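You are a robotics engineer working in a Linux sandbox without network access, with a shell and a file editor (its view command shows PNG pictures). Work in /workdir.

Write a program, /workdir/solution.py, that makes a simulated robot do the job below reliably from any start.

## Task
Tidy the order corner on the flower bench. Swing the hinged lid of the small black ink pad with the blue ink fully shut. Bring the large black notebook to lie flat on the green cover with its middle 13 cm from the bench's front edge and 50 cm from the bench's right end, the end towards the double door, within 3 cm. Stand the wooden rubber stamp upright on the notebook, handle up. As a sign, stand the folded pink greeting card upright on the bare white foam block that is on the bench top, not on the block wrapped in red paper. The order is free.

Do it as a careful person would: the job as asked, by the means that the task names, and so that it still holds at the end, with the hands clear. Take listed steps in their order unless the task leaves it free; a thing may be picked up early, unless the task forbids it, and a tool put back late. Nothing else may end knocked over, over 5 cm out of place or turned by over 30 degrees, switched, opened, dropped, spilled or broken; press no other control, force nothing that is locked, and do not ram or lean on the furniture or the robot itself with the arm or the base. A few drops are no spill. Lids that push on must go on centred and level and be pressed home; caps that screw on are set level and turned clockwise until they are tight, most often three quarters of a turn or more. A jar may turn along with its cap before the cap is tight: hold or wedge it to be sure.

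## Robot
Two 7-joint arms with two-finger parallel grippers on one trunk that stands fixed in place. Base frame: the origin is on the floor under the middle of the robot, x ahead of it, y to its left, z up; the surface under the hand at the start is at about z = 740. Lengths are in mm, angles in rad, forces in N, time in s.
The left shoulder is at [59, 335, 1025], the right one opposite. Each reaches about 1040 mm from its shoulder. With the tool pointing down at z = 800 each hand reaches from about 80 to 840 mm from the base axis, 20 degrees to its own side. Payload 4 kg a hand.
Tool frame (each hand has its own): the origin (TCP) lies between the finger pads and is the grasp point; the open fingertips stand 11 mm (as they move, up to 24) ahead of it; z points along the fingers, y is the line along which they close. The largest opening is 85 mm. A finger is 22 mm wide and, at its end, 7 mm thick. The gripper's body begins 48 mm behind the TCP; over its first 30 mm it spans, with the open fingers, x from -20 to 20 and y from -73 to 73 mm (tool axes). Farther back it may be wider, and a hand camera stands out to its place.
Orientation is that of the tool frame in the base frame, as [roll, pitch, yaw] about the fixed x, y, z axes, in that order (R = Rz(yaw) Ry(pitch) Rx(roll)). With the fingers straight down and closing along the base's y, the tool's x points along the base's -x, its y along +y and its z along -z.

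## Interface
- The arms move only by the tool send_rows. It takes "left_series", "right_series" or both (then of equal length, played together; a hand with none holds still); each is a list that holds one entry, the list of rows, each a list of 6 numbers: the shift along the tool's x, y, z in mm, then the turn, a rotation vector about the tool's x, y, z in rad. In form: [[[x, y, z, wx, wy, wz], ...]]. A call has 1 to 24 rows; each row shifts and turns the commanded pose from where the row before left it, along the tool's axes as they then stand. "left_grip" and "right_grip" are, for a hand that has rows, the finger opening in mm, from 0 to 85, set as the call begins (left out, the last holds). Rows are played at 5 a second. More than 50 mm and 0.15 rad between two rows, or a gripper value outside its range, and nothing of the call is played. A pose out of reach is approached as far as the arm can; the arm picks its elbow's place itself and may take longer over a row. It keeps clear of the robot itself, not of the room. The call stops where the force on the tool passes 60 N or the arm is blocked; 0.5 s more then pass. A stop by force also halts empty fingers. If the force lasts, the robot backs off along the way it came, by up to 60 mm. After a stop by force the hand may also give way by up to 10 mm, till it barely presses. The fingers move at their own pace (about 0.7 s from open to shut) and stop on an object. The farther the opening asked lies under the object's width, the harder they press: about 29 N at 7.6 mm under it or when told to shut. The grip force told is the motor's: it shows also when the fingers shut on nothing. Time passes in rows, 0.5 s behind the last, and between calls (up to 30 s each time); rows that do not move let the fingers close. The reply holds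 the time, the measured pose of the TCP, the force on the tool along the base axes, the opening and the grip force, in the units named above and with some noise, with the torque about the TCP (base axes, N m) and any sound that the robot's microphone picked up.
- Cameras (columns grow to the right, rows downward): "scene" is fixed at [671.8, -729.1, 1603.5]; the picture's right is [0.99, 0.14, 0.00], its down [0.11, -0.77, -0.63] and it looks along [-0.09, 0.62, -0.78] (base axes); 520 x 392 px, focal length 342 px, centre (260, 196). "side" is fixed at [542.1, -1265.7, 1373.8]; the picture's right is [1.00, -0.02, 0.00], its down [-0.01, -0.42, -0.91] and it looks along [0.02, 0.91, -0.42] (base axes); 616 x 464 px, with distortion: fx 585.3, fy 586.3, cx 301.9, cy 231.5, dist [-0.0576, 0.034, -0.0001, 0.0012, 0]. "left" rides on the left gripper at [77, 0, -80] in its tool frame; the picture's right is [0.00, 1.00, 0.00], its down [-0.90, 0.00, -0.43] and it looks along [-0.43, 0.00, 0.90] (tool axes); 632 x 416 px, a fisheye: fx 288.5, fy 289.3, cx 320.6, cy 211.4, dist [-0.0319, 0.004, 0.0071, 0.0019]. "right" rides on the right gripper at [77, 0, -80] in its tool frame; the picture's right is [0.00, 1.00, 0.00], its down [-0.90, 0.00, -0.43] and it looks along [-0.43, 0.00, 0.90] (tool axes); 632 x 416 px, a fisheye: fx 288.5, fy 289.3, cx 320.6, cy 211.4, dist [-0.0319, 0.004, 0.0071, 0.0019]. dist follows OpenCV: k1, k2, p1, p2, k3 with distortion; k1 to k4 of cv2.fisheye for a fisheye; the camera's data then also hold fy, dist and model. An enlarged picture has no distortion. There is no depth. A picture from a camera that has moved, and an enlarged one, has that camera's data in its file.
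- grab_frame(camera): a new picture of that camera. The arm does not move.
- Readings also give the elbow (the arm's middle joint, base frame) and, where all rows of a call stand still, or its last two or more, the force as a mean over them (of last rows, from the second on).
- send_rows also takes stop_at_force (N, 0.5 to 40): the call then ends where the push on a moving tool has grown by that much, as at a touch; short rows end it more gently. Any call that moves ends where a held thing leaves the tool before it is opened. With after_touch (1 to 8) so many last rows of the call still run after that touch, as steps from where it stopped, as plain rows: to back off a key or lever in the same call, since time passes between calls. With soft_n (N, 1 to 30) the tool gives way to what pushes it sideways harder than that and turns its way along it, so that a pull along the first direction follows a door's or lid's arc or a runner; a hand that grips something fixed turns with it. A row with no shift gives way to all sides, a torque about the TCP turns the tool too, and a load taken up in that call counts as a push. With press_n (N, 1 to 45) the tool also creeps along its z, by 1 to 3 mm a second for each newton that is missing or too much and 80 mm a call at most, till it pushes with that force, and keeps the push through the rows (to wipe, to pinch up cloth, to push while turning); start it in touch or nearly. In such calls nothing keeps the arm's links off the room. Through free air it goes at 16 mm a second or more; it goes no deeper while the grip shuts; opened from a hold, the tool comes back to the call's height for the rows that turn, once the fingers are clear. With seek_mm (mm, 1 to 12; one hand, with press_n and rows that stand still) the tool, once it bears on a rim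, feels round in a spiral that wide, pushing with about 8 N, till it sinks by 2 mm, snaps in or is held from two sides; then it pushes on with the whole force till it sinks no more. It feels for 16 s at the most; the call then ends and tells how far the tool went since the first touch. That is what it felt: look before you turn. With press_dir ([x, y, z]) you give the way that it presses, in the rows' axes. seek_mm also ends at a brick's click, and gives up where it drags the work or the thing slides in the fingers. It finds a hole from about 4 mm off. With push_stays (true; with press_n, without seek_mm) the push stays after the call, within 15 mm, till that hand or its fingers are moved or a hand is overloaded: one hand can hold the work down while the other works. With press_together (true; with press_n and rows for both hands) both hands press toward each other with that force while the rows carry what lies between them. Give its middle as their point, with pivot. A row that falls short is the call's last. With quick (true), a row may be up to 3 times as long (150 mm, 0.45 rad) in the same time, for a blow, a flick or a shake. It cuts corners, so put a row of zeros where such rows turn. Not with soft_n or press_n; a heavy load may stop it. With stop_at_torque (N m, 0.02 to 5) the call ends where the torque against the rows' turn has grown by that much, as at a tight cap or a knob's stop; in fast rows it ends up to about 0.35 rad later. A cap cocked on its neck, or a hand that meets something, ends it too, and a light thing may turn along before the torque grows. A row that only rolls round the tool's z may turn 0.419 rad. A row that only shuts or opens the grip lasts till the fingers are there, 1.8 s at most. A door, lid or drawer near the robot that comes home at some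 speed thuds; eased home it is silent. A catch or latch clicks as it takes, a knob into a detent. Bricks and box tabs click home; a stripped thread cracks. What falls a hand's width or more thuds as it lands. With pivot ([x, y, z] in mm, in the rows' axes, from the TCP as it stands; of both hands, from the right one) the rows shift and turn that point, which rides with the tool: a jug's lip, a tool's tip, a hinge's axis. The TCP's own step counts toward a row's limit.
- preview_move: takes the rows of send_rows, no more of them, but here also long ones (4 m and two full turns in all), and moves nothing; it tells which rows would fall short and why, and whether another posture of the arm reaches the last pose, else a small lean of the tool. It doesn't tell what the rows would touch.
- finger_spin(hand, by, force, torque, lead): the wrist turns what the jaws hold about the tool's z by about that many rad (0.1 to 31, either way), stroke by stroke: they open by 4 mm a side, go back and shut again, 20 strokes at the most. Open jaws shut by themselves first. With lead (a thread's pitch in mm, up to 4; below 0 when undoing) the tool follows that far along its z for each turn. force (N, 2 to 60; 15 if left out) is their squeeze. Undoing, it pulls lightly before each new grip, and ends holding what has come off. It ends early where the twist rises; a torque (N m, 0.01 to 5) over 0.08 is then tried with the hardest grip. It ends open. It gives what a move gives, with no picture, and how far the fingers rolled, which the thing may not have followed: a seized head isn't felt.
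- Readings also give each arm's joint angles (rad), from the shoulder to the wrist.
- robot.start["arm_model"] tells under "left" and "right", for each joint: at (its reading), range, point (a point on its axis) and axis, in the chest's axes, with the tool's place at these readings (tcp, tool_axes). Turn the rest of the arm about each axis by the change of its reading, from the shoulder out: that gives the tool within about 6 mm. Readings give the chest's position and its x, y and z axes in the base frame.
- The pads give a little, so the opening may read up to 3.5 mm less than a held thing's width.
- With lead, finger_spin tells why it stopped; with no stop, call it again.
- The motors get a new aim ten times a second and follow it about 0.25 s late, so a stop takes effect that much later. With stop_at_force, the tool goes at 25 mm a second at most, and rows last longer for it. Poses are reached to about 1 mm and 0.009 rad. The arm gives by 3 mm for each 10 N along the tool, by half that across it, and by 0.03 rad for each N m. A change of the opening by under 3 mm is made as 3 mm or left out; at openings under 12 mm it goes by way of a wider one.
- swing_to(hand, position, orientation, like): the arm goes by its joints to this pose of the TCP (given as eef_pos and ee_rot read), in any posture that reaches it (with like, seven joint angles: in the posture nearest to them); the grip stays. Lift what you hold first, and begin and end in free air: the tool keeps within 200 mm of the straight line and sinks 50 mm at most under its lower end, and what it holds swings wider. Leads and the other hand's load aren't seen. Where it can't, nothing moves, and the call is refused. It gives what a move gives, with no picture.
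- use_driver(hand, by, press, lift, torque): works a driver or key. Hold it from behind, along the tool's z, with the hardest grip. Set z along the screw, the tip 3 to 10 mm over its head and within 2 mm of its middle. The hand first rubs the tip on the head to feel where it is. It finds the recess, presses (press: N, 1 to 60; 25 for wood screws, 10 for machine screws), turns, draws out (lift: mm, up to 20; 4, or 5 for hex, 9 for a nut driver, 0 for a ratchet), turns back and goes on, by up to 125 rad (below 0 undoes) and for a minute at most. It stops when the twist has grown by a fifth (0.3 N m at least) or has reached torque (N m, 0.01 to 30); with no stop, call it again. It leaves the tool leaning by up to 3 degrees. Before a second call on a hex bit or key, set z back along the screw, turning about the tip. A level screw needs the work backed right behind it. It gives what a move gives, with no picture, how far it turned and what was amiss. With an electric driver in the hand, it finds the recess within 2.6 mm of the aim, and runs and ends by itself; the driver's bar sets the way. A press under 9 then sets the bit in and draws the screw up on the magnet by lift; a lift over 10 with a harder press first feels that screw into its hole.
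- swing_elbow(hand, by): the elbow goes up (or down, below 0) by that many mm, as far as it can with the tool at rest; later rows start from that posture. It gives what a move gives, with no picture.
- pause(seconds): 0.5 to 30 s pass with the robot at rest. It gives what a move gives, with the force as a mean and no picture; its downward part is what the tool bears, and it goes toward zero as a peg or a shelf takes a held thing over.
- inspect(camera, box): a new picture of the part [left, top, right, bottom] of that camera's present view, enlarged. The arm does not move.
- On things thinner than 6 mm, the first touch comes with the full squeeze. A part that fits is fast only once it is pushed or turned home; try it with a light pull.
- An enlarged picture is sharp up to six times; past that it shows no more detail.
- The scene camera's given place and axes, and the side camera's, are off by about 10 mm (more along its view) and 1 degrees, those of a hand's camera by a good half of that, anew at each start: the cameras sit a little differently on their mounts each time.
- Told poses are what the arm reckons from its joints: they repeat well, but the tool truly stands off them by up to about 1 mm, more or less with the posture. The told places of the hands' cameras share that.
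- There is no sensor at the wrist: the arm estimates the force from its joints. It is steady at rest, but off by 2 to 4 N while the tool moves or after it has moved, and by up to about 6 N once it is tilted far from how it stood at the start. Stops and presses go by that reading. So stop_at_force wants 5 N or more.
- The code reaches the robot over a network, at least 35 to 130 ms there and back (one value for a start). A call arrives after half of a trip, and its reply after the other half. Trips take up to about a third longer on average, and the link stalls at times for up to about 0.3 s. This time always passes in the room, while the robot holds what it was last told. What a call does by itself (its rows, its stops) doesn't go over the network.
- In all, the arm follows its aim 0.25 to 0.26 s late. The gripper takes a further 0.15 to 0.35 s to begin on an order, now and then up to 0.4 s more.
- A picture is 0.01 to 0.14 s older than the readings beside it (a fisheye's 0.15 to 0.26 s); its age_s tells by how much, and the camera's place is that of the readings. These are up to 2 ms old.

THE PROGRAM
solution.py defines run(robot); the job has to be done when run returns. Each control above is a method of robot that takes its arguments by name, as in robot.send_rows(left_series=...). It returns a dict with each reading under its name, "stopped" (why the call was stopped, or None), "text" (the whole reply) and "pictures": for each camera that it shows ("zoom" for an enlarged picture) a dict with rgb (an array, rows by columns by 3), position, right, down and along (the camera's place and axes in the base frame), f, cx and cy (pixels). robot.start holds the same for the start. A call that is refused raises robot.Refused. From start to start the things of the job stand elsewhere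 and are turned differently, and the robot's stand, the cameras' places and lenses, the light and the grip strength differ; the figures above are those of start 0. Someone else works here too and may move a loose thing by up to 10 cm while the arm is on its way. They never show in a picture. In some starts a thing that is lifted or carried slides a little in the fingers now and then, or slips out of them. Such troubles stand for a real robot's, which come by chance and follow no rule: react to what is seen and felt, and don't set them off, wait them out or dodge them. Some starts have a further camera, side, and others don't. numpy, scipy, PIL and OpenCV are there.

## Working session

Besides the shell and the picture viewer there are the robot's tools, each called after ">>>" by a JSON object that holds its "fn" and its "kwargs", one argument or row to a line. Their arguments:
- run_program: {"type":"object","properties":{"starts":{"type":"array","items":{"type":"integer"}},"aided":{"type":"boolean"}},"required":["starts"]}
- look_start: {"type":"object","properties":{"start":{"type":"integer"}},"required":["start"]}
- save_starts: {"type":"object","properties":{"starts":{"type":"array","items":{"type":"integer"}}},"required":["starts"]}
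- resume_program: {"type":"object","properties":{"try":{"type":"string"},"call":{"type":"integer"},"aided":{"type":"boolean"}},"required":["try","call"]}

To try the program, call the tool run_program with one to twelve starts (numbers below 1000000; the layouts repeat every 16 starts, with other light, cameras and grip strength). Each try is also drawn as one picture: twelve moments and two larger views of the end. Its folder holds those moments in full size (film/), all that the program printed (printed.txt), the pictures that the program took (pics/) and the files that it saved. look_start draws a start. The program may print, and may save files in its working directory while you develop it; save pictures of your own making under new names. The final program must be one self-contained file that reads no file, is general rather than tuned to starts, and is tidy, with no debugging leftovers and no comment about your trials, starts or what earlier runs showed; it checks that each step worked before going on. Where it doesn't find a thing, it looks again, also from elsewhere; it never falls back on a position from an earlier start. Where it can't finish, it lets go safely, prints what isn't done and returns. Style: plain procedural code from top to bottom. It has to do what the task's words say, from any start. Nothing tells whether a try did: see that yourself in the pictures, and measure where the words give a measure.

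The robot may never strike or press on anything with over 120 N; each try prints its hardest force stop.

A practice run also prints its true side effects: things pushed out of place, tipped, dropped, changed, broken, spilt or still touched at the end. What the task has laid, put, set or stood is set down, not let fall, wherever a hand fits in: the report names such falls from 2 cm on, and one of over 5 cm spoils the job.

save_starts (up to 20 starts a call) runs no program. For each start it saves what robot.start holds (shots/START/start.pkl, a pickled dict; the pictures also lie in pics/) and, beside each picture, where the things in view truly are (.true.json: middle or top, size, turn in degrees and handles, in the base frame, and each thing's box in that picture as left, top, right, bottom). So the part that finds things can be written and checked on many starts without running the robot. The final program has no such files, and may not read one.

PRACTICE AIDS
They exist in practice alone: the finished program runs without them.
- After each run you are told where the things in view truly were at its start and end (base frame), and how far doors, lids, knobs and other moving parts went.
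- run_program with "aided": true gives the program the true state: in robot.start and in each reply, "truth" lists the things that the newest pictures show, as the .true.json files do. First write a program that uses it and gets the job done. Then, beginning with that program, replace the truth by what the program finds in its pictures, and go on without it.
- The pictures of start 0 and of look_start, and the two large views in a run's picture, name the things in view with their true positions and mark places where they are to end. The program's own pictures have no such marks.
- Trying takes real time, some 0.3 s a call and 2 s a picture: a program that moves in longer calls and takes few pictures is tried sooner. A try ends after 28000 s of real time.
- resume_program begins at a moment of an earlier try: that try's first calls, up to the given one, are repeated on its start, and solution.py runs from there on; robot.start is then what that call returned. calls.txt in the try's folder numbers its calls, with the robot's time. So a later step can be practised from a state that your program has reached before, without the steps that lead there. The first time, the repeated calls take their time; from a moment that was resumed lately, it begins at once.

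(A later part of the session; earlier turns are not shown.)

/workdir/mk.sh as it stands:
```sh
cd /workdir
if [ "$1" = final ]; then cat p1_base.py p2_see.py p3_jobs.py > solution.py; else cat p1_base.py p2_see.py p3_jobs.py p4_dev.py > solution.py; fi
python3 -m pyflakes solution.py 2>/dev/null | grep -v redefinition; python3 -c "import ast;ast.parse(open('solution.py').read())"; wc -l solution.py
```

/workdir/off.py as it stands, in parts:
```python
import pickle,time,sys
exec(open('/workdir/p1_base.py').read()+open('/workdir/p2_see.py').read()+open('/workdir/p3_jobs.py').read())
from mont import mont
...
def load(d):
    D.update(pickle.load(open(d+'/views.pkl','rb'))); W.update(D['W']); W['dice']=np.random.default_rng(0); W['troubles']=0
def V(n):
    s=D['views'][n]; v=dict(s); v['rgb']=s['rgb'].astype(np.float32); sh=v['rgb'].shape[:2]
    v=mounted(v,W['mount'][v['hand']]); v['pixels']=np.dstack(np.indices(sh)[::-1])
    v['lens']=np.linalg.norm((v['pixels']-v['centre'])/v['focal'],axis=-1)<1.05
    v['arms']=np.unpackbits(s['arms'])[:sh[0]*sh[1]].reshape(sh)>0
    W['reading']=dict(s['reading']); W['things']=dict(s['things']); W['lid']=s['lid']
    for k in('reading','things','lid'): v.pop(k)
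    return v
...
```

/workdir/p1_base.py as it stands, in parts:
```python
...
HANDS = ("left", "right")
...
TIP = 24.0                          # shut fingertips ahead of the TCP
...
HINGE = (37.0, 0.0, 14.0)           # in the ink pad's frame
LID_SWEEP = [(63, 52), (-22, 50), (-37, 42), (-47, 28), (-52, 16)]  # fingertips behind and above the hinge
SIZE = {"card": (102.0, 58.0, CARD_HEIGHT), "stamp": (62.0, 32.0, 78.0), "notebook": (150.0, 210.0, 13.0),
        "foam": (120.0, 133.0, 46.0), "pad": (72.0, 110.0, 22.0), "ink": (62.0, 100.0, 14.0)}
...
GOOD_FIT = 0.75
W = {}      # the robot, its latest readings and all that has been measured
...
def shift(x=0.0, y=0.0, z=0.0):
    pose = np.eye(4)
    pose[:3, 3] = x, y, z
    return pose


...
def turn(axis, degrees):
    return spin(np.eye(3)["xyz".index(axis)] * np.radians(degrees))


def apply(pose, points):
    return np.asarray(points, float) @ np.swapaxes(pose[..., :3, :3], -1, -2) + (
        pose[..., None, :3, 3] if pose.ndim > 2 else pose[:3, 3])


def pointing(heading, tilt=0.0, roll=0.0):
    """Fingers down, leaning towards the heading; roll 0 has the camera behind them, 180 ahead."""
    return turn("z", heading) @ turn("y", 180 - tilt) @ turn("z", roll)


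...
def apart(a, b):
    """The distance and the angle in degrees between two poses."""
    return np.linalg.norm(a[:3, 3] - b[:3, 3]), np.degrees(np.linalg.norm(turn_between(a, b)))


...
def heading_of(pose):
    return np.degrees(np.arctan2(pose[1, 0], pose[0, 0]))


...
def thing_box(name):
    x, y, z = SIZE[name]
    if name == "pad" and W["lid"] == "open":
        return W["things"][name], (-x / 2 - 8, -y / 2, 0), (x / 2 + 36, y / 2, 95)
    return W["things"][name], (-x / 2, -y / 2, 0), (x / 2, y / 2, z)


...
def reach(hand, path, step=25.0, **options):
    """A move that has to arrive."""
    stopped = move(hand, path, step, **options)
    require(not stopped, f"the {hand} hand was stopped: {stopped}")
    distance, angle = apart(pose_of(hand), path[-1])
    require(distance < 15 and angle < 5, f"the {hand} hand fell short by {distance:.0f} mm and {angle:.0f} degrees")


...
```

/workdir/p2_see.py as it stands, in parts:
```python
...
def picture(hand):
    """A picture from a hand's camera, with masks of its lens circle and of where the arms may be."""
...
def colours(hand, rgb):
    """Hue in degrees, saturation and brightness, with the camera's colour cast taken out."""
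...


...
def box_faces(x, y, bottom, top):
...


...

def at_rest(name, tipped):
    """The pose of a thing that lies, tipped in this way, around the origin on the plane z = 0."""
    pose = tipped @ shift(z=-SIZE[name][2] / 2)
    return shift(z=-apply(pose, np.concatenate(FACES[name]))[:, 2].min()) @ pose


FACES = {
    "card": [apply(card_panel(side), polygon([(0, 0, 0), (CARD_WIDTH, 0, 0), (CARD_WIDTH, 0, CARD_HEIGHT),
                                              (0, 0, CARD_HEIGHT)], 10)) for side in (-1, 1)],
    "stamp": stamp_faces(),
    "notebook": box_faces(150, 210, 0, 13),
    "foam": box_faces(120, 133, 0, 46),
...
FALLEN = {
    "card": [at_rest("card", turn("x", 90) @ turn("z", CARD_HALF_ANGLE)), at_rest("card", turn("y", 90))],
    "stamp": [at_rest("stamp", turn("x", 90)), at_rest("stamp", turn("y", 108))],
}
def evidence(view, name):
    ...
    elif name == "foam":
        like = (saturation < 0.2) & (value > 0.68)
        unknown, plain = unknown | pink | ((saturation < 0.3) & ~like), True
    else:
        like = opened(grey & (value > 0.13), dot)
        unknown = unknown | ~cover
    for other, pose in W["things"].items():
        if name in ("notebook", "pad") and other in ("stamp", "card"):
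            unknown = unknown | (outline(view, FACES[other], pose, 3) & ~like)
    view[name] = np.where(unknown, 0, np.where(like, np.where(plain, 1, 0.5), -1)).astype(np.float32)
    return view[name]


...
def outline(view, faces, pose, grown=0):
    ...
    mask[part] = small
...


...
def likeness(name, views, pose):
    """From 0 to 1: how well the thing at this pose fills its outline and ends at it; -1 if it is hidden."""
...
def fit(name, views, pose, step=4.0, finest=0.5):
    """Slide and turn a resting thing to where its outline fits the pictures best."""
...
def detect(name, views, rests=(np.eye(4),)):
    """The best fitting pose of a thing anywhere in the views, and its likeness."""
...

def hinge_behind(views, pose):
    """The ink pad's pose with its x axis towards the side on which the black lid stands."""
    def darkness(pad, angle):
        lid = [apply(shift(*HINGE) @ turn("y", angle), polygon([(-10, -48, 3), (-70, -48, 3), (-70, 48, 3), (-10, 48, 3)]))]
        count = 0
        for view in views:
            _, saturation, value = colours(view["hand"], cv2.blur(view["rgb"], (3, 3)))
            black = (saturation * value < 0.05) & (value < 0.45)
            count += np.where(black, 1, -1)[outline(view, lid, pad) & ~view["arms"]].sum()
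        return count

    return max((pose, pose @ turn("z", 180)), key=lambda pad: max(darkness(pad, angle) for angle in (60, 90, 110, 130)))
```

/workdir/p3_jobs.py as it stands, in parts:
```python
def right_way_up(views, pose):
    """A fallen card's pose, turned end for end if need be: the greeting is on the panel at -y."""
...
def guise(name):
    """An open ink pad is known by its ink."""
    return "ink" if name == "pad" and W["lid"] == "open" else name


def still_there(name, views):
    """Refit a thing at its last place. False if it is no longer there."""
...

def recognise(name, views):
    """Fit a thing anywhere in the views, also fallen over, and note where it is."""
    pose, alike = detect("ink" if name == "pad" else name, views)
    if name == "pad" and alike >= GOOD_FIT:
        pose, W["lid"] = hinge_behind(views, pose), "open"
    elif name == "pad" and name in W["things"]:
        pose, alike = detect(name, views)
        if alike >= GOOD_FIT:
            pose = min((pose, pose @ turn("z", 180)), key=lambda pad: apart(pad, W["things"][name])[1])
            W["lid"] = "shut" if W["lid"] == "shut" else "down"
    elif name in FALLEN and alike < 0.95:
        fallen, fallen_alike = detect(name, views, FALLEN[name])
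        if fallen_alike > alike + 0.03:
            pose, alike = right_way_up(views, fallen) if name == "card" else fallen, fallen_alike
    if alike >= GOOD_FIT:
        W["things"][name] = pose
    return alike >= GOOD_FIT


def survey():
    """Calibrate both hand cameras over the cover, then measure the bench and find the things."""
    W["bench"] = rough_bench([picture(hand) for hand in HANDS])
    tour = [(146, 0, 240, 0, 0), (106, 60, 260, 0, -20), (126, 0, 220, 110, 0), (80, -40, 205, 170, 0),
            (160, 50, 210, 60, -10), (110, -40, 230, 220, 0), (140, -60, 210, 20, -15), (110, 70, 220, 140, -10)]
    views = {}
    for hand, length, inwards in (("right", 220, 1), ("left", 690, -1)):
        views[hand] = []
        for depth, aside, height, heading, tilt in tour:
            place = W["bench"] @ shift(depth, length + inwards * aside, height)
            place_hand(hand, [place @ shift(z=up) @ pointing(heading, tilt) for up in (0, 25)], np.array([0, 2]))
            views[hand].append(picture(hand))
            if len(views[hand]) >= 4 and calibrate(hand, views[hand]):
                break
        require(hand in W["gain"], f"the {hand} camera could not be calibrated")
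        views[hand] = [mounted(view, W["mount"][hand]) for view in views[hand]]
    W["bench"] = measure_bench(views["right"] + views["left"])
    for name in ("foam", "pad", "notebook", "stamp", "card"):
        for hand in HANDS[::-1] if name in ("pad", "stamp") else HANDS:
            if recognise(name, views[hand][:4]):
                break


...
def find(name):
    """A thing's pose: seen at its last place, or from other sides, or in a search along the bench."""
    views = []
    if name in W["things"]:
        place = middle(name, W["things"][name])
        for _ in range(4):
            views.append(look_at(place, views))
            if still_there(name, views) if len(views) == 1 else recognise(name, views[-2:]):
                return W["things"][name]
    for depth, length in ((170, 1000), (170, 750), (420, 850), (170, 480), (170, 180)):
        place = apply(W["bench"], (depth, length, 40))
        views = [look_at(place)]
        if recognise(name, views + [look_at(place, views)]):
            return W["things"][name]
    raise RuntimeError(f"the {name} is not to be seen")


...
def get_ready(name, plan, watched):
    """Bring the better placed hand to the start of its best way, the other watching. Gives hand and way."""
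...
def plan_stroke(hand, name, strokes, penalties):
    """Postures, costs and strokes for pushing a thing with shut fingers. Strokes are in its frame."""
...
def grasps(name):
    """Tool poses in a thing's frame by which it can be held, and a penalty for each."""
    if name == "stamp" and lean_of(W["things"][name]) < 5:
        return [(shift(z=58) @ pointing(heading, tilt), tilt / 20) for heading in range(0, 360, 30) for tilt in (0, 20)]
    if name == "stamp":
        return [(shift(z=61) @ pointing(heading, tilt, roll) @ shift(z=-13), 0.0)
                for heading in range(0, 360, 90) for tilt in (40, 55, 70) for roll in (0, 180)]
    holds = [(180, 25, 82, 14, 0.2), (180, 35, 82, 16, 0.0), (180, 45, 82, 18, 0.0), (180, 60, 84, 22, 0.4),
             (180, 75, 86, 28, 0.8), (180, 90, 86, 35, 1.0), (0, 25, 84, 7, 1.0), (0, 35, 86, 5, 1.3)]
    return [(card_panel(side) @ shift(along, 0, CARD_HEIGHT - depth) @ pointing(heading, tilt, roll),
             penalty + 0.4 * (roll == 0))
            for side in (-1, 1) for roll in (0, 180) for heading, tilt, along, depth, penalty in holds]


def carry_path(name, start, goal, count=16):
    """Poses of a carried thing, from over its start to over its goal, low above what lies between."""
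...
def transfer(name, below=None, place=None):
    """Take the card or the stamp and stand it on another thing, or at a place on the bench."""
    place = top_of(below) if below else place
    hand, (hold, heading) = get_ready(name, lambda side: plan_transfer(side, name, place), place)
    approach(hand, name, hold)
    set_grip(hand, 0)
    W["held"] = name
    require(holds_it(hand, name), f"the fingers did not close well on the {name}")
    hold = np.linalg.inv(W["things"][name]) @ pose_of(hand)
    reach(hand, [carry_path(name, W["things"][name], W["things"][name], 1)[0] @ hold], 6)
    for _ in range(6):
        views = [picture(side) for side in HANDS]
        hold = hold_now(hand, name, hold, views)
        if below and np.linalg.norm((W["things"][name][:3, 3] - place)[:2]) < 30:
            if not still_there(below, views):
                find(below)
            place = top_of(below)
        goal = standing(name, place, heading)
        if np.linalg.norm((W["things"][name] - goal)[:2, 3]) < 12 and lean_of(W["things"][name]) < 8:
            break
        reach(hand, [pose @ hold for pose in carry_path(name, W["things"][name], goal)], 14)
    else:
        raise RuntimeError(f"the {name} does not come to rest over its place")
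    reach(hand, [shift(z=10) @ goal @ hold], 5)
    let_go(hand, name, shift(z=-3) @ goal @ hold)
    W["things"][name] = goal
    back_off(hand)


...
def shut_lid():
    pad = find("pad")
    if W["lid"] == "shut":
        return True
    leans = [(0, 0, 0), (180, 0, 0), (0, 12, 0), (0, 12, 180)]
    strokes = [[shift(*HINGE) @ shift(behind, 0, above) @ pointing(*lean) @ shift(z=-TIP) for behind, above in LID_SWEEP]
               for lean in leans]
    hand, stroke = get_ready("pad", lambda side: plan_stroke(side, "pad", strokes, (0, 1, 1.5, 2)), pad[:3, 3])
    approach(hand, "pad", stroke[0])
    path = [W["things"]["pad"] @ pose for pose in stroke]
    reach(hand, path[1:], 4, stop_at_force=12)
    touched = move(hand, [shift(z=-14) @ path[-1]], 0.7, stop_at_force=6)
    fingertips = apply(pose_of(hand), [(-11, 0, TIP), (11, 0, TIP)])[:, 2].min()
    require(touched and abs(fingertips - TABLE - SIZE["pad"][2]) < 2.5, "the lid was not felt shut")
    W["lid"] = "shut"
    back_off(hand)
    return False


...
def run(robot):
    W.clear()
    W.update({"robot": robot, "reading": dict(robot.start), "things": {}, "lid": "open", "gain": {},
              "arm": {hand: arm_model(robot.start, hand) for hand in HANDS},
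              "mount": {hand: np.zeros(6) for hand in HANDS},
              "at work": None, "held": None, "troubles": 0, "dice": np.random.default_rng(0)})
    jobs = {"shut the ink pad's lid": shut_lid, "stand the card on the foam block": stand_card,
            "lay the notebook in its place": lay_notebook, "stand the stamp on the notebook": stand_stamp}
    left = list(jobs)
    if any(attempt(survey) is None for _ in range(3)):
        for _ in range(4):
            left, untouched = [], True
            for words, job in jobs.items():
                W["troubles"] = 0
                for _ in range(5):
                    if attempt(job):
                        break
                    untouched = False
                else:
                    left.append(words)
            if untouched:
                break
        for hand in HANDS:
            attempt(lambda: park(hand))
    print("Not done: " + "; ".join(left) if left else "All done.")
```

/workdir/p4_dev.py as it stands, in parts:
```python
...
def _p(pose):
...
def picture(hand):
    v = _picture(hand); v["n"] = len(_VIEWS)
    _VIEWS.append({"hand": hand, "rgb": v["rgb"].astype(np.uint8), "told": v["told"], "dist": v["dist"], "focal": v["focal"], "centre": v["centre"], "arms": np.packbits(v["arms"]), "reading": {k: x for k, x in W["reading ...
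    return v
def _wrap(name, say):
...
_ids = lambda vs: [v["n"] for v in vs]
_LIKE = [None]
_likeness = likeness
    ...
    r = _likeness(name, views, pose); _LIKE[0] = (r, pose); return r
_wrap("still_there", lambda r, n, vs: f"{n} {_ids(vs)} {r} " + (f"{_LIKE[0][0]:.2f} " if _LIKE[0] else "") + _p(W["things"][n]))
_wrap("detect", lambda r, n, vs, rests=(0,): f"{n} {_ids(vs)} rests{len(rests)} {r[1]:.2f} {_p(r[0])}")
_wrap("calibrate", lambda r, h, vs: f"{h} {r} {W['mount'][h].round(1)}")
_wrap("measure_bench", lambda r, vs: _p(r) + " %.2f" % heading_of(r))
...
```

```bash
cd /workdir; n=$(grep -n "get_ready card" runs/007_start4/trace.txt | head -1 | cut -d: -f1); sed -n "$n,+75p" runs/007_start4/trace.txt | grep -v "travel\|still_there card.*True" | cut -c1-170;  n=$(grep -n "get_ready notebook" runs/007_start2/trace.txt | head -1 | cut -d: -f1); sed -n "$n,+14p" runs/007_start2/trace.txt | cut -c1-150; for s in 1 2 3 4; do grep "hold_now\|get_ready card" runs/007_start$s/trace.txt | cut -c1-150; done
```

```text
 321.6 #157 get_ready card left hold [ 28.  23. 132.] z [-0.55 -0.16 -0.82] x [-0.79 -0.23  0.57] heading -177 [3.5s]
 324.6 #160    send_rows left 11 {'stop_at_force': 8} [444.3, 264.5, 940.8] F [1.2, 0.1, 0.7] gap 15.9  
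 327.0 #163    send_rows left 8 {'stop_at_force': 8} [445.3, 282.7, 917.2] F [0.8, -1.3, 0.7] gap 15.9  
 329.5 #166    send_rows left 8 {'stop_at_force': 8} [445.2, 297.0, 895.5] F [1.2, -1.6, 0.1] gap 15.9  
 332.0 #169    send_rows left 8 {'stop_at_force': 8} [446.9, 313.8, 871.9] F [0.2, -0.8, 0.1] gap 15.9  
 334.3 #172    send_rows left 4 {'left_grip': 0.0} [446.9, 313.7, 871.9] F [0.2, -1.0, -0.1] gap 1.2  
 336.4 #173      TRUE card [442.0, 334.0, 830.0, -122.0, 0.0] 
 336.4 #173    send_rows left 8 {} [446.3, 313.9, 902.9] F [1.3, -1.9, -0.1] gap 1.2  
 336.4 #175 hold_now card [53, 54] 0.91 (432.4 341.0 759.2 h-106 l0) slid [-12.   0.   6.] 0.0deg 
 338.5 #176      TRUE card [483.0, 318.0, 814.0, -125.0, 0.0] 
 338.5 #176    send_rows left 24 {} [516.0, 300.4, 914.4] F [1.9, -0.1, 0.4] gap 0.0 STOP stopped in row 7 (left hand): the held thing left the tool;  ['stopped in row 7 
 338.5 #176 !!!! TROUBLE the left hand was stopped: stopped in row 7 (left hand): the held thing left the tool; the commanded pose is now the measured one like 0.91
 342.3 #178    send_rows left 11 {} [505.9, 254.8, 980.2] F [0.5, 0.3, 0.9] gap 0.0  
 343.4 #179    send_rows left 3 {} [506.0, 254.9, 978.9] F [1.1, 0.2, 0.9] gap 0.0  
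 343.4 #179 attempt stand_card -> False [5.8s]
 348.7 #182 still_there foam [55] True 1.00 (861.3 275.9 740.0 h127 l0) 
 352.5 #185 still_there card [56] False 1.00 (432.4 341.0 759.2 h-106 l0) 
 364.1 #189 detect card [56, 57] rests1 1.00 (476.3 329.2 740.0 h-109 l0) 
 368.2 #191 plan_transfer left card 541 ways [2.3s]
 372.2 #192    send_rows left 4 {'left_grip': 16.0} [432.6, 243.8, 1041.8] F [1.5, -0.9, 1.5] gap 15.9  
 384.1 #195 get_ready card left hold [ 28.  23. 132.] z [-0.55 -0.16 -0.82] x [-0.79 -0.23  0.57] heading -179 [2.6s]
 387.6 #198    send_rows left 12 {'stop_at_force': 8} [483.8, 246.5, 941.5] F [1.9, -0.5, 0.7] gap 15.9  
 390.1 #201    send_rows left 8 {'stop_at_force': 8} [485.4, 262.8, 917.0] F [1.0, -1.2, 0.9] gap 15.9  
 392.6 #204    send_rows left 8 {'stop_at_force': 8} [487.6, 278.3, 895.1] F [1.4, -0.7, 0.9] gap 15.9  
 395.0 #207    send_rows left 8 {'stop_at_force': 8} [486.6, 294.9, 872.0] F [0.9, -1.0, 0.2] gap 15.9  
 397.1 #210    send_rows left 4 {'left_grip': 0.0} [486.7, 294.8, 872.4] F [1.0, -1.1, 1.5] gap 1.2  
 399.2 #211      TRUE card [483.0, 317.0, 845.0, -124.0, 0.0] 
 399.2 #211    send_rows left 8 {} [486.6, 294.3, 903.1] F [1.7, -0.4, -0.7] gap 1.2  
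 399.2 #213 hold_now card [68, 69] 0.96 (475.8 327.7 774.0 h-109 l1) slid [-0.5 -0.  -4. ] 0.5deg 
 404.9 #214      TRUE card [742.0, 281.0, 871.0, -173.0, 0.0] 
 404.9 #214    send_rows left 24 {} [727.1, 263.4, 929.6] F [0.9, -0.1, 1.0] gap 1.2  
 407.9 #215      TRUE card [859.0, 267.0, 872.0, 165.0, 1.0] 
 407.9 #215    send_rows left 12 {} [838.8, 256.3, 929.8] F [0.8, 0.7, 2.5] gap 1.2  
 407.9 #217 hold_now card [70, 71] 0.98 (867.8 277.9 802.3 h-179 l0) slid [ 2.5 -0.  -0.5] 0.5deg 
 407.9 #217 still_there foam [70, 71] True 0.99 (860.3 277.9 740.0 h127 l0) 
 409.6 #218      TRUE card [856.0, 267.0, 865.0, 165.0, 1.0] 
 409.6 #218    send_rows left 4 {} [835.9, 255.9, 923.4] F [-0.2, 0.1, 1.6] gap 1.2  
 411.8 #219      TRUE card [857.0, 267.0, 854.0, 165.0, 1.0] 
 411.8 #219      TRUE foam [860.0, 276.0, 760.0, -53.0, 0.0] 
 411.8 #219    send_rows left 8 {'stop_at_force': 6} [836.4, 256.9, 911.7] F [0.9, 1.3, 3.9] gap 1.2  
 413.5 #220      TRUE card [857.0, 266.0, 860.0, 165.0, 0.0] 
 413.5 #220      TRUE foam [860.0, 276.0, 763.0, -53.0, 0.0] 
 413.5 #220    send_rows left 4 {'left_grip': 20.0} [836.3, 256.7, 910.8] F [0.2, 0.2, 2.1] gap 20.1  
 416.3 #221    send_rows left 11 {} [792.8, 244.4, 976.8] F [1.6, 0.2, 1.3] gap 20.1  
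 417.4 #222    send_rows left 3 {} [792.8, 244.5, 976.6] F [1.5, 0.2, 1.3] gap 20.1  
 417.4 #222 attempt stand_card -> False [6.2s]
 423.2 #226 still_there foam [72] True 1.00 (860.8 277.9 740.0 h127 l0) 
 427.0 #229 attempt stand_card -> True 
 431.2 #232 still_there notebook [74] True 0.99 (480.7 111.6 740.0 h120 l0) 
 437.5 #236 still_there stamp [75] True 0.99 (607.7 -403.6 740.0 h-168 l0) 
 446.5 #240    send_rows left 4 {'left_grip': 0.0} [480.6, 111.7, 976.2] F [0.6, -0.4, 1.1] gap 0.0  
 448.7 #242 get_ready notebook left  
 448.7 #243 still_there notebook [76] True 1.00 (480.7 111.6 740.0 h120 l0) 
 452.6 #244    send_rows left 16 {'stop_at_force': 8} [481.1, 111.8, 868.8] F [1.8, -0.6, 0.4] gap 0.0  
 396.9 #200 get_ready notebook left  
 396.9 #201 still_there notebook [61] True 1.00 (438.1 49.0 740.0 h-60 l0) 
 401.0 #202    send_rows left 16 {'stop_at_force': 8} [438.4, 49.1, 870.2] F [0.3, -2.1, -2.8] gap 0.0  
 401.0 #203 still_there notebook [62] True 1.00 (438.6 49.5 740.0 h-60 l0) 
 403.7 #204    send_rows left 9 {'stop_at_force': 8} [437.9, 49.7, 840.3] F [0.8, -2.4, -1.9] gap 0.0  
 403.7 #205 still_there notebook [63] True 1.00 (438.6 49.5 740.0 h-60 l0) 
 406.1 #206      TRUE notebook [454.0, -8.0, 746.0, -64.0, 0.0] 
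 406.1 #206    send_rows left 8 {'stop_at_force': 8} [438.4, 49.4, 812.4] F [2.2, -0.8, 0.9] gap 0.0  
 406.1 #207 still_there notebook [64] False 1.00 (438.6 49.5 740.0 h-60 l0) 
 406.1 #207 !!!! TROUBLE the notebook is not where it was like 1.00
 409.1 #208    send_rows left 11 {} [438.9, 50.2, 893.1] F [2.9, -0.8, -1.4] gap 0.0  
 410.6 #209    send_rows left 4 {} [438.0, 49.7, 938.8] F [2.5, -0.8, -2.5] gap 0.0  
 410.6 #209 attempt lay_notebook -> False [2.3s]
 414.1 #211 travel left to [438.5, 49.6, 976.5] q [0.52, 0.45, -0.18, 1.51, 0.08, 1.18, -1.75] cost 3.3 of 190 
 414.1 #212 still_there notebook [65] False 1.00 (438.6 49.5 740.0 h-60 l0) 
 333.9 #155 get_ready card left hold [ 28. -23. 134.] z [-0.41  0.12 -0.91] x [-0.87  0.25  0.42] heading -144 [1.7s]
 349.2 #173 hold_now card [52, 53] 0.80 (444.8 357.7 777.3 h-35 l0) slid [ 4.5 -0.  -4.5] 0.5deg 
 358.0 #177 hold_now card [54, 55] 0.98 (860.0 278.7 796.0 h-144 l4) slid [ 1.5 -0.   6. ] 4.5deg 
 456.1 #243 hold_now stamp [73, 74] 0.95 (415.2 -220.7 766.8 h156 l0) slid [-1.  0.  1.] 0.0deg 
 460.9 #246 hold_now stamp [75, 76] 0.95 (516.9 -27.2 767.5 h159 l1) slid [ 0.5  0.  -0. ] 0.5deg 
 331.2 #154 get_ready card left hold [ 28.  23. 134.] z [-0.41 -0.12 -0.91] x [-0.87 -0.25  0.42] heading -157 [2.0s]
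 346.8 #172 hold_now card [53, 54] 0.96 (483.3 329.9 770.7 h-146 l0) slid [ 1.  -0.   0.5] 0.5deg 
 355.8 #176 hold_now card [55, 56] 0.99 (813.6 227.1 802.6 h-157 l1) slid [-0.5  0.  -2. ] 0.5deg 
 506.8 #267 hold_now stamp [81, 82] 0.94 (481.9 -517.9 766.1 h-140 l0) slid [-0.   0.   1.5] 0.5deg 
 517.1 #271 hold_now stamp [83, 84] 0.93 (462.6 -74.6 769.1 h-132 l1) slid [ 0. -0. -1.] 0.5deg 
 150.9 #69 get_ready card left hold [ 28.  23. 132.] z [-0.55 -0.16 -0.82] x [-0.79 -0.23  0.57] heading 154 
 166.2 #87 hold_now card [29, 30] 0.88 (628.2 440.7 777.4 h164 l0) slid [ 2. -0. -6.] 0.5deg 
 174.9 #91 hold_now card [31, 32] 0.95 (914.0 223.9 799.7 h154 l0) slid [0. 0. 0.] 0.5deg 
 277.6 #158 hold_now stamp [50, 51] 0.95 (705.6 -515.9 765.5 h-39 l0) slid [-0.5 -0.   1.5] 0.5deg 
 289.8 #163 hold_now stamp [52, 53] 0.96 (560.7 -79.9 766.5 h-44 l1) slid [-0. -0.  0.] 0.5deg 
 321.6 #157 get_ready card left hold [ 28.  23. 132.] z [-0.55 -0.16 -0.82] x [-0.79 -0.23  0.57] heading -177 [3.5s]
 336.4 #175 hold_now card [53, 54] 0.91 (432.4 341.0 759.2 h-106 l0) slid [-12.   0.   6.] 0.0deg 
 384.1 #195 get_ready card left hold [ 28.  23. 132.] z [-0.55 -0.16 -0.82] x [-0.79 -0.23  0.57] heading -179 [2.6s]
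 399.2 #213 hold_now card [68, 69] 0.96 (475.8 327.7 774.0 h-109 l1) slid [-0.5 -0.  -4. ] 0.5deg 
 407.9 #217 hold_now card [70, 71] 0.98 (867.8 277.9 802.3 h-179 l0) slid [ 2.5 -0.  -0.5] 0.5deg 
 512.1 #285 hold_now stamp [89, 90] 0.96 (606.2 -402.0 766.9 h-164 l0) slid [0.5 0.  0.5] 0.5deg 
 522.3 #289 hold_now stamp [91, 92] 0.98 (515.0 -29.3 769.3 h-156 l0) slid [ 0.5  0.  -0.5] 0.5deg 
```

```bash
cd /workdir; python3 - <<'EOF'
s=open('p1_base.py').read()
s=s.replace('''LID_SWEEP = [(63, 52), (-22, 50), (-37, 42), (-47, 28), (-52, 16)]  # fingertips behind and above the hinge
''','''LID_SWEEP = [(50, 52), (-22, 50), (-37, 42), (-47, 28), (-52, 16)]  # fingertips behind and above the hinge
''')
s=s.replace('''    if name == "pad" and W["lid"] == "open":
        return W["things"][name], (-x / 2 - 8, -y / 2, 0), (x / 2 + 36, y / 2, 95)
''','''    if name == "pad" and W["lid angle"]:
        return W["things"][name], (-x / 2, -y / 2, 0), (x / 2 + 40, y / 2, 90)
''')
open('p1_base.py','w').write(s)
s=open('p2_see.py').read()
s=s.replace('''def at_rest(''','''def lid_faces(angle):
    return [apply(shift(*HINGE) @ turn("y", angle) @ shift(-36), face) for face in box_faces(72, 110, 0, 8)]


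def at_rest(''')
s=s.replace('''            unknown = unknown | (outline(view, FACES[other], pose, 3) & ~like)
''','''            unknown = unknown | (outline(view, FACES[other], pose, 3) & ~like)
        if name == "ink" and other == "pad":
            unknown = unknown | (outline(view, lid_faces(W["lid angle"]), pose, 3) & ~like)
''')
s=s[:s.index('def hinge_behind')]+'''def open_lid(views, pose):
    """The ink pad's pose with its x axis towards the black lid, and how far that lid stands open."""
    options = [(pad, angle) for pad in (pose, pose @ turn("z", 180)) for angle in range(50, 151, 10)]
    darkness = np.zeros(len(options))
    for view in views:
        _, saturation, value = colours(view["hand"], cv2.blur(view["rgb"], (5, 5)))
        black = np.where((saturation * value < 0.04) & (value < 0.45), 1, -1) * (view["lens"] & ~view["arms"])
        darkness += [black[outline(view, lid_faces(angle), pad)].sum() for pad, angle in options]
    return options[np.argmax(darkness)]
'''
open('p2_see.py','w').write(s)
s=open('p3_jobs.py').read()
s=s.replace('''name == "pad" and W["lid"] == "open" else name''','''name == "pad" and W["lid angle"] else name''')
a=s.index('def recognise'); b=s.index('def survey')
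s=s[:a]+'''def recognise_pad(views):
    """Fit the ink pad, open by its ink or, once its hinge side is known, with its lid down."""
    pose, alike = detect("ink", views)
    if alike >= GOOD_FIT:
        for _ in range(2):
            W["things"]["pad"], W["lid angle"] = open_lid(views, pose)
            for view in views:
                del view["ink"]
            pose = W["things"]["pad"] = fit("ink", views, W["things"]["pad"])
        W["lid felt shut"] = False
    elif "pad" in W["things"]:
        pose, alike = detect("pad", views)
        if alike >= GOOD_FIT:
            W["things"]["pad"] = min((pose, pose @ turn("z", 180)), key=lambda pad: apart(pad, W["things"]["pad"])[1])
            W["lid angle"] = 0
    return alike >= GOOD_FIT


def recognise(name, views):
    """Fit a thing anywhere in the views, also fallen over, and note where it is."""
    if name == "pad":
        return recognise_pad(views)
    pose, alike = detect(name, views)
    if name in FALLEN and alike < 0.95:
        fallen, fallen_alike = detect(name, views, FALLEN[name])
        if fallen_alike > alike + 0.03:
            pose, alike = right_way_up(views, fallen) if name == "card" else fallen, fallen_alike
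    if alike >= GOOD_FIT:
        W["things"][name] = pose
    return alike >= GOOD_FIT


'''+s[b:]
s=s.replace('''    if W["lid"] == "shut":
        return True
    leans = [(0, 0, 0), (180, 0, 0), (0, 12, 0), (0, 12, 180)]
    strokes = [[shift(*HINGE) @ shift(behind, 0, above) @ pointing(*lean) @ shift(z=-TIP) for behind, above in LID_SWEEP]
               for lean in leans]
    hand, stroke = get_ready("pad", lambda side: plan_stroke(side, "pad", strokes, (0, 1, 1.5, 2)), pad[:3, 3])
''','''    if W["lid felt shut"]:
        return True
    edge = apply(turn("y", max(110, W["lid angle"])), (-SIZE["pad"][0], 0, 0))
    sweep = [(edge[0] + 38, edge[2] - 16)] + LID_SWEEP
    strokes = [[shift(*HINGE) @ shift(behind, 0, above) @ pointing(*lean) @ shift(z=-TIP) for behind, above in sweep]
               for lean in ((0, 0, 0), (0, 12, 0), (180, 0, 0), (0, 12, 180))]
    hand, stroke = get_ready("pad", lambda side: plan_stroke(side, "pad", strokes, (0, 1.5, 3, 4)), pad[:3, 3])
''')
s=s.replace('''    W["lid"] = "shut"
''','''    W["lid angle"], W["lid felt shut"] = 0, True
''')
s=s.replace('''"things": {}, "lid": "open", "gain": {},''','''"things": {}, "gain": {},
              "lid angle": 0, "lid felt shut": False,''')
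s=s.replace('''(shift(z=58) @ pointing(heading, tilt), tilt / 20)''','''(shift(z=54) @ pointing(heading, tilt), tilt / 20)''')
s=s.replace('''    holds = [(180, 25, 82, 14, 0.2), (180, 35, 82, 16, 0.0), (180, 45, 82, 18, 0.0), (180, 60, 84, 22, 0.4),
             (180, 75, 86, 28, 0.8), (180, 90, 86, 35, 1.0), (0, 25, 84, 7, 1.0), (0, 35, 86, 5, 1.3)]''',
'''    holds = [(180, 25, 82, 24, 0.2), (180, 35, 82, 27, 0.0), (180, 45, 82, 30, 0.0), (180, 60, 84, 34, 0.4),
             (180, 75, 86, 40, 0.8), (180, 90, 86, 45, 1.0), (0, 25, 84, 7, 2.0), (0, 35, 86, 5, 2.3)]''')
s=s.replace('''    for _ in range(6):
        views = [picture(side) for side in HANDS]''','''    for _ in range(12):
        views = [picture(side) for side in HANDS]''')
s=s.replace('''        reach(hand, [pose @ hold for pose in carry_path(name, W["things"][name], goal)], 14)
''','''        path = carry_path(name, W["things"][name], goal)
        legs = int(apart(path[0], goal)[0] / 170) + 1
        reach(hand, [pose @ hold for pose in path[:1 + len(path) // legs]], 14)
''')
s=s.replace("        for _ in range(4):\n            left, untouched","        for _ in range(3):\n            left, untouched")
open('p3_jobs.py','w').write(s)
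s=open('p4_dev.py').read()
s=s.replace('"lid": W["lid"]','"lid": W["lid angle"]')
s=s.replace('_wrap("calibrate"','_wrap("open_lid", lambda r, vs, p: f"{_p(r[0])} {r[1]}")\n_wrap("calibrate"')
s=s.replace('''f"{n} {_ids(vs)} {r} " + (f"{_LIKE[0][0]:.2f} " if _LIKE[0] else "") + _p(W["things"][n])''','''f"{n} {_ids(vs)} {r} {[round(float(_likeness(guise(n), [v], W['things'][n])), 2) for v in vs]} " + _p(W["things"][n])''')
open('p4_dev.py','w').write(s)
s=open('off.py').read().replace("W['lid']=s['lid']","W['lid angle']=s['lid'] if not isinstance(s['lid'],str) else 110")
open('off.py','w').write(s)
EOF
sh mk.sh; cat > t1.py <<'EOF'
from off import *
for d in ('007_start1','007_start2','007_start3','007_start4'):
  load('runs/'+d); vs=[V(n) for n in (2,3,4,5)]; W['things']={}; W['lid angle']=0
  print(recognise('pad',vs),W['things']['pad'][:3,3].round(1),round(heading_of(W['things']['pad'])),W['lid angle'])
  P=W['things']['pad']
  for n in range(10,16):
    v=V(n); W['things']['pad']=P; W['lid angle']=110; r=still_there('pad',[v]); P=W['things']['pad']; print('  ',n,r,P[:3,3].round(1),round(likeness('ink',[v],P),2))
  if d in('007_start1','007_start4'):
    for ns in ((16,17),(22,23)):
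      vs=[V(n) for n in ns]; print('  later',recognise('pad',vs),W['things']['pad'][:3,3].round(1),round(heading_of(W['things']['pad'])),W['lid angle'])
EOF
python3 t1.py
```

```text
1256 solution.py
True [ 580.7 -260.9  740. ] 0 110
   10 True [ 581.7 -260.4  740. ] 1.0
   11 True [ 577.7 -260.4  740. ] 0.98
   12 True [ 580.2 -260.4  740. ] 0.97
   13 True [ 579.2 -260.4  740. ] 0.97
   14 False [ 579.2 -260.4  740. ] -1.0
   15 False [ 579.2 -260.4  740. ] -1.0
  later True [ 572.7 -259.9  740. ] 0 100
  later True [ 573.2 -260.3  740. ] 0 90
True [ 530.4 -310.   740. ] 0 120
   10 True [ 530.4 -309.5  740. ] 1.0
   11 True [ 529.4 -309.5  740. ] 0.99
   12 True [ 530.4 -309.5  740. ] 0.96
   13 True [ 529.4 -309.5  740. ] 0.95
   14 False [ 529.4 -309.5  740. ] -1.0
   15 False [ 529.4 -309.5  740. ] -1.0
True [ 629.3 -311.5  740. ] 0 110
   10 True [ 629.3 -311.   740. ] 1.0
   11 True [ 629.3 -311.   740. ] 1.0
   12 True [ 629.3 -311.   740. ] 1.0
   13 True [ 629.8 -311.   740. ] 1.0
   14 True [ 630.3 -310.5  740. ] 1.0
   15 True [ 629.8 -310.5  740. ] 1.0
True [ 580.1 -260.5  740. ] 1 120
   10 True [ 581.6 -260.5  740. ] 1.0
   11 True [ 580.6 -261.   740. ] 0.98
   12 True [ 580.6 -260.5  740. ] 0.96
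   13 True [ 580.6 -260.5  740. ] 0.96
   14 False [ 580.6 -260.5  740. ] -1.0
   15 False [ 580.6 -260.5  740. ] -1.0
  later True [ 575.5 -259.8  740. ] 1 140
  later True [ 573.4 -261.2  740. ] 0 140
```

```bash
cd /workdir; python3 - <<'EOF'
s=open('p3_jobs.py').read()
s=s.replace('''    edge = apply(turn("y", max(110, W["lid angle"])), (-SIZE["pad"][0], 0, 0))
''','''    widest = min(150, max(110, W["lid angle"]) + 15 * W["troubles"])
    edge = apply(turn("y", widest), (-SIZE["pad"][0], 0, 0))
''')
s=s.replace('''((0, 0, 0), (0, 12, 0), (180, 0, 0), (0, 12, 180))]''','''((0, 0), (0, 12), (20, 0), (-20, 0))]''').replace("(0, 1.5, 3, 4)","(0, 1.5, 2, 2)")
open('p3_jobs.py','w').write(s)
EOF
sh mk.sh
```

```text
1257 solution.py
```

>>> {"fn": "run_program", "kwargs": {
  "starts": [4,5,6,8,9,10],
  "aided": true
}}

```text
start 4: the program ran to its end; ended at 330 s after 204 calls; force stops 0; side effects: none; picture: runs/008_start4/film.png
truly, at the start (base frame, mm): ink pad lid middle [636.0, -260.0, 788.0], turned to 110.2 degrees (shut 0.0, open 150.0); notebook middle [477.0, 113.0, 746.0], turned -60.0 degrees; green bench cover top [512.0, -74.0, 740.0], turned -90.0 degrees; rubber stamp middle [606.0, -402.0, 779.0], turned 15.0 degrees; greeting card middle [441.0, 337.0, 814.0], turned -123.0 degrees; foam block middle [859.0, 276.0, 763.0], turned -54.0 degrees; ink pad middle [580.0, -260.0, 747.0], turned 0.0 degrees
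truly, at the end (base frame, mm): ink pad lid middle [578.0, -260.0, 760.0], turned to -0.0 degrees (shut 0.0, open 150.0); notebook middle [512.0, -27.0, 746.0], turned -58.0 degrees; green bench cover top [512.0, -74.0, 740.0], turned -90.0 degrees; rubber stamp middle [514.0, -28.0, 792.0], turned 29.0 degrees; greeting card middle [857.0, 266.0, 860.0], turned 167.0 degrees; foam block middle [860.0, 276.0, 763.0], turned -53.0 degrees; ink pad middle [579.0, -260.0, 747.0], turned 0.0 degrees
truly, parts that move: ink pad lid turns from 0 (shut) to 150 (open) degrees: 110.2 at the start, -0 to 110.2 on the way, -0 at the end; tool drawer slides from 0 (shut) to 300 (open) mm: 0 at the start, 0 to 0 on the way, 0 at the end; ribbon drawer slides from 0 (shut) to 300 (open) mm: 0 at the start, 0 to 0 on the way, 0 at the end
All done.
t=330 calls=204 pictures=70

start 5: the program ran to its end; ended at 371 s after 223 calls; force stops 0; side effects: none; picture: runs/008_start5/film.png
truly, at the start (base frame, mm): ink pad lid middle [636.0, -210.0, 788.0], turned to 110.2 degrees (shut 0.0, open 150.0); notebook middle [505.0, 233.0, 746.0], turned -60.0 degrees; green bench cover top [512.0, -24.0, 740.0], turned -90.0 degrees; rubber stamp middle [434.0, -191.0, 779.0], turned 65.0 degrees; greeting card middle [516.0, 567.0, 814.0], turned -124.0 degrees; foam block middle [859.0, 326.0, 763.0], turned -54.0 degrees; ink pad middle [580.0, -210.0, 747.0], turned 0.0 degrees
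truly, at the end (base frame, mm): ink pad lid middle [579.0, -210.0, 760.0], turned to -0.0 degrees (shut 0.0, open 150.0); notebook middle [513.0, 21.0, 746.0], turned -53.0 degrees; green bench cover top [512.0, -24.0, 740.0], turned -90.0 degrees; rubber stamp middle [515.0, 20.0, 792.0], turned 79.0 degrees; greeting card middle [857.0, 316.0, 860.0], turned 166.0 degrees; foam block middle [860.0, 326.0, 763.0], turned -53.0 degrees; ink pad middle [580.0, -210.0, 747.0], turned 0.0 degrees
truly, parts that move: ink pad lid turns from 0 (shut) to 150 (open) degrees: 110.2 at the start, -0 to 110.2 on the way, -0 at the end; tool drawer slides from 0 (shut) to 300 (open) mm: 0 at the start, 0 to 0 on the way, 0 at the end; ribbon drawer slides from 0 (shut) to 300 (open) mm: 0 at the start, 0 to 0 on the way, 0 at the end
lay_notebook: the notebook is not where it was
All done.
t=371 calls=223 pictures=75

start 6: the program ran to its end; ended at 730 s after 373 calls; force stops 0; side effects: none; picture: runs/008_start6/film.png
truly, at the start (base frame, mm): ink pad lid middle [636.0, -310.0, 788.0], turned to 110.2 degrees (shut 0.0, open 150.0); notebook middle [485.0, 79.0, 746.0], turned -60.0 degrees; green bench cover top [512.0, -124.0, 740.0], turned -90.0 degrees; rubber stamp middle [623.0, -458.0, 779.0], turned 151.0 degrees; greeting card middle [663.0, 450.0, 814.0], turned 110.0 degrees; foam block middle [859.0, 226.0, 763.0], turned -54.0 degrees; ink pad middle [580.0, -310.0, 747.0], turned 0.0 degrees; tool drawer middle [575.0, -248.0, 617.0], slid to 0.0 (shut 0.0, open 300.0)
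truly, at the end (base frame, mm): ink pad lid middle [579.0, -310.0, 760.0], turned to -0.0 degrees (shut 0.0, open 150.0); notebook middle [512.0, -74.0, 746.0], turned -60.0 degrees; green bench cover top [512.0, -124.0, 740.0], turned -90.0 degrees; rubber stamp middle [513.0, -78.0, 792.0], turned 144.0 degrees; greeting card middle [663.0, 450.0, 814.0], turned 110.0 degrees; foam block middle [859.0, 226.0, 763.0], turned -54.0 degrees; ink pad middle [580.0, -310.0, 747.0], turned 0.0 degrees; strip of tape middle [396.0, 556.0, 740.0], its own corners [[366.0, 559.0, 740.0], [367.0, 547.0, 740.0], [427.0, 553.0, 740.0], [425.0, 565.0, 740.0]], 100% lying open
truly, parts that move: ink pad lid turns from 0 (shut) to 150 (open) degrees: 110.2 at the start, -0 to 110.2 on the way, -0 at the end; tool drawer slides from 0 (shut) to 300 (open) mm: 0 at the start, 0 to 0 on the way, 0 at the end; ribbon drawer slides from 0 (shut) to 300 (open) mm: 0 at the start, 0 to 0 on the way, 0 at the end
stand_card: no hand can get at the card
stand_card: no hand can get at the card
stand_card: no hand can get at the card
stand_card: no hand can get at the card
stand_card: no hand can get at the card
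stand_card: no hand can get at the card
stand_card: no hand can get at the card
stand_card: no hand can get at the card
stand_card: no hand can get at the card
stand_card: no hand can get at the card
stand_card: no hand can get at the card
stand_card: no hand can get at the card
stand_card: no hand can get at the card
stand_card: no hand can get at the card
stand_card: no hand can get at the card
Not done: stand the card on the foam block
t=730 calls=373 pictures=81

start 8: the program ran to its end; ended at 340 s after 205 calls; force stops 0; side effects: none; picture: runs/008_start8/film.png
truly, at the start (base frame, mm): ink pad lid middle [636.0, -310.0, 788.0], turned to 110.2 degrees (shut 0.0, open 150.0); notebook middle [532.0, 135.0, 746.0], turned -60.0 degrees; green bench cover top [512.0, -124.0, 740.0], turned -90.0 degrees; rubber stamp middle [434.0, -259.0, 779.0], turned -112.0 degrees; greeting card middle [468.0, 384.0, 814.0], turned 103.0 degrees; foam block middle [859.0, 226.0, 763.0], turned -54.0 degrees; ink pad middle [580.0, -310.0, 747.0], turned 0.0 degrees; tool drawer middle [575.0, -248.0, 617.0], slid to 0.0 (shut 0.0, open 300.0); black paper offcut middle [807.0, -247.0, 744.0], its own corners [[733.0, -190.0, 756.0], [750.0, -305.0, 751.0], [875.0, -329.0, 741.0], [869.0, -165.0, 740.0]], 100% lying open
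truly, at the end (base frame, mm): ink pad lid middle [579.0, -310.0, 760.0], turned to -0.0 degrees (shut 0.0, open 150.0); notebook middle [509.0, -77.0, 746.0], turned -52.0 degrees; green bench cover top [512.0, -124.0, 740.0], turned -90.0 degrees; rubber stamp middle [510.0, -76.0, 792.0], turned -100.0 degrees; greeting card middle [849.0, 223.0, 860.0], turned 112.0 degrees; foam block middle [860.0, 226.0, 763.0], turned -54.0 degrees; ink pad middle [580.0, -310.0, 747.0], turned 0.0 degrees
truly, parts that move: ink pad lid turns from 0 (shut) to 150 (open) degrees: 110.2 at the start, -0 to 110.2 on the way, -0 at the end; tool drawer slides from 0 (shut) to 300 (open) mm: 0 at the start, 0 to 0 on the way, 0 at the end; ribbon drawer slides from 0 (shut) to 300 (open) mm: 0 at the start, 0 to 0 on the way, 0 at the end
All done.
t=340 calls=205 pictures=68

start 9: the program ran to its end; ended at 346 s after 207 calls; force stops 0; side effects: none; picture: runs/008_start9/film.png
truly, at the start (base frame, mm): ink pad lid middle [586.0, -260.0, 788.0], turned to 110.2 degrees (shut 0.0, open 150.0); notebook middle [519.0, 29.0, 746.0], turned -60.0 degrees; green bench cover top [462.0, -74.0, 740.0], turned -90.0 degrees; rubber stamp middle [380.0, -396.0, 779.0], turned -83.0 degrees; greeting card middle [497.0, 500.0, 814.0], turned 114.0 degrees; foam block middle [809.0, 276.0, 763.0], turned -54.0 degrees; ink pad middle [530.0, -260.0, 747.0], turned 0.0 degrees
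truly, at the end (base frame, mm): ink pad lid middle [529.0, -260.0, 760.0], turned to -0.0 degrees (shut 0.0, open 150.0); notebook middle [462.0, -28.0, 746.0], turned -62.0 degrees; green bench cover top [462.0, -74.0, 740.0], turned -90.0 degrees; rubber stamp middle [465.0, -33.0, 792.0], turned -94.0 degrees; greeting card middle [798.0, 270.0, 860.0], turned 125.0 degrees; foam block middle [810.0, 276.0, 763.0], turned -54.0 degrees; ink pad middle [530.0, -260.0, 747.0], turned 0.0 degrees; strip of tape middle [346.0, 606.0, 740.0], its own corners [[316.0, 609.0, 740.0], [317.0, 597.0, 740.0], [376.0, 603.0, 740.0], [375.0, 615.0, 740.0]], 100% lying open
truly, parts that move: ink pad lid turns from 0 (shut) to 150 (open) degrees: 110.2 at the start, -0 to 110.2 on the way, -0 at the end; tool drawer slides from 0 (shut) to 300 (open) mm: 0 at the start, 0 to 0 on the way, 0 at the end; ribbon drawer slides from 0 (shut) to 300 (open) mm: 0 at the start, 0 to 0 on the way, 0 at the end
All done.
t=346 calls=207 pictures=70

start 10: the program ran to its end; ended at 332 s after 204 calls; force stops 0; side effects: none; picture: runs/008_start10/film.png
truly, at the start (base frame, mm): ink pad lid middle [636.0, -260.0, 788.0], turned to 110.2 degrees (shut 0.0, open 150.0); notebook middle [475.0, 61.0, 746.0], turned -60.0 degrees; green bench cover top [512.0, -74.0, 740.0], turned -90.0 degrees; rubber stamp middle [424.0, -213.0, 779.0], turned -156.0 degrees; greeting card middle [558.0, 470.0, 814.0], turned 115.0 degrees; foam block middle [859.0, 276.0, 763.0], turned -54.0 degrees; ink pad middle [580.0, -260.0, 747.0], turned 0.0 degrees; tool drawer middle [575.0, -198.0, 617.0], slid to 0.0 (shut 0.0, open 300.0); gold wrapping sheet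 middle [787.0, -373.0, 747.0], its own corners [[699.0, -301.0, 750.0], [715.0, -462.0, 740.0], [874.0, -448.0, 740.0], [860.0, -284.0, 740.0]], 100% lying open; ribbon drawer middle [575.0, 345.0, 617.0], slid to 0.0 (shut 0.0, open 300.0); black paper offcut middle [807.0, -197.0, 744.0], its own corners [[733.0, -140.0, 756.0], [750.0, -255.0, 751.0], [875.0, -279.0, 741.0], [869.0, -115.0, 740.0]], 100% lying open
truly, at the end (base frame, mm): ink pad lid middle [579.0, -260.0, 760.0], turned to -0.0 degrees (shut 0.0, open 150.0); notebook middle [512.0, -23.0, 746.0], turned -59.0 degrees; green bench cover top [512.0, -74.0, 740.0], turned -90.0 degrees; rubber stamp middle [512.0, -26.0, 792.0], turned -141.0 degrees; greeting card middle [850.0, 269.0, 860.0], turned 126.0 degrees; foam block middle [860.0, 276.0, 763.0], turned -54.0 degrees; ink pad middle [579.0, -260.0, 747.0], turned 0.0 degrees; strip of tape middle [396.0, 606.0, 740.0], its own corners [[366.0, 609.0, 740.0], [367.0, 597.0, 740.0], [427.0, 603.0, 740.0], [425.0, 615.0, 740.0]], 100% lying open
truly, parts that move: ink pad lid turns from 0 (shut) to 150 (open) degrees: 110.2 at the start, -0 to 110.2 on the way, -0 at the end; tool drawer slides from 0 (shut) to 300 (open) mm: 0 at the start, 0 to 0 on the way, 0 at the end; ribbon drawer slides from 0 (shut) to 300 (open) mm: 0 at the start, 0 to 0 on the way, 0 at the end
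All done.
t=332 calls=204 pictures=68
```

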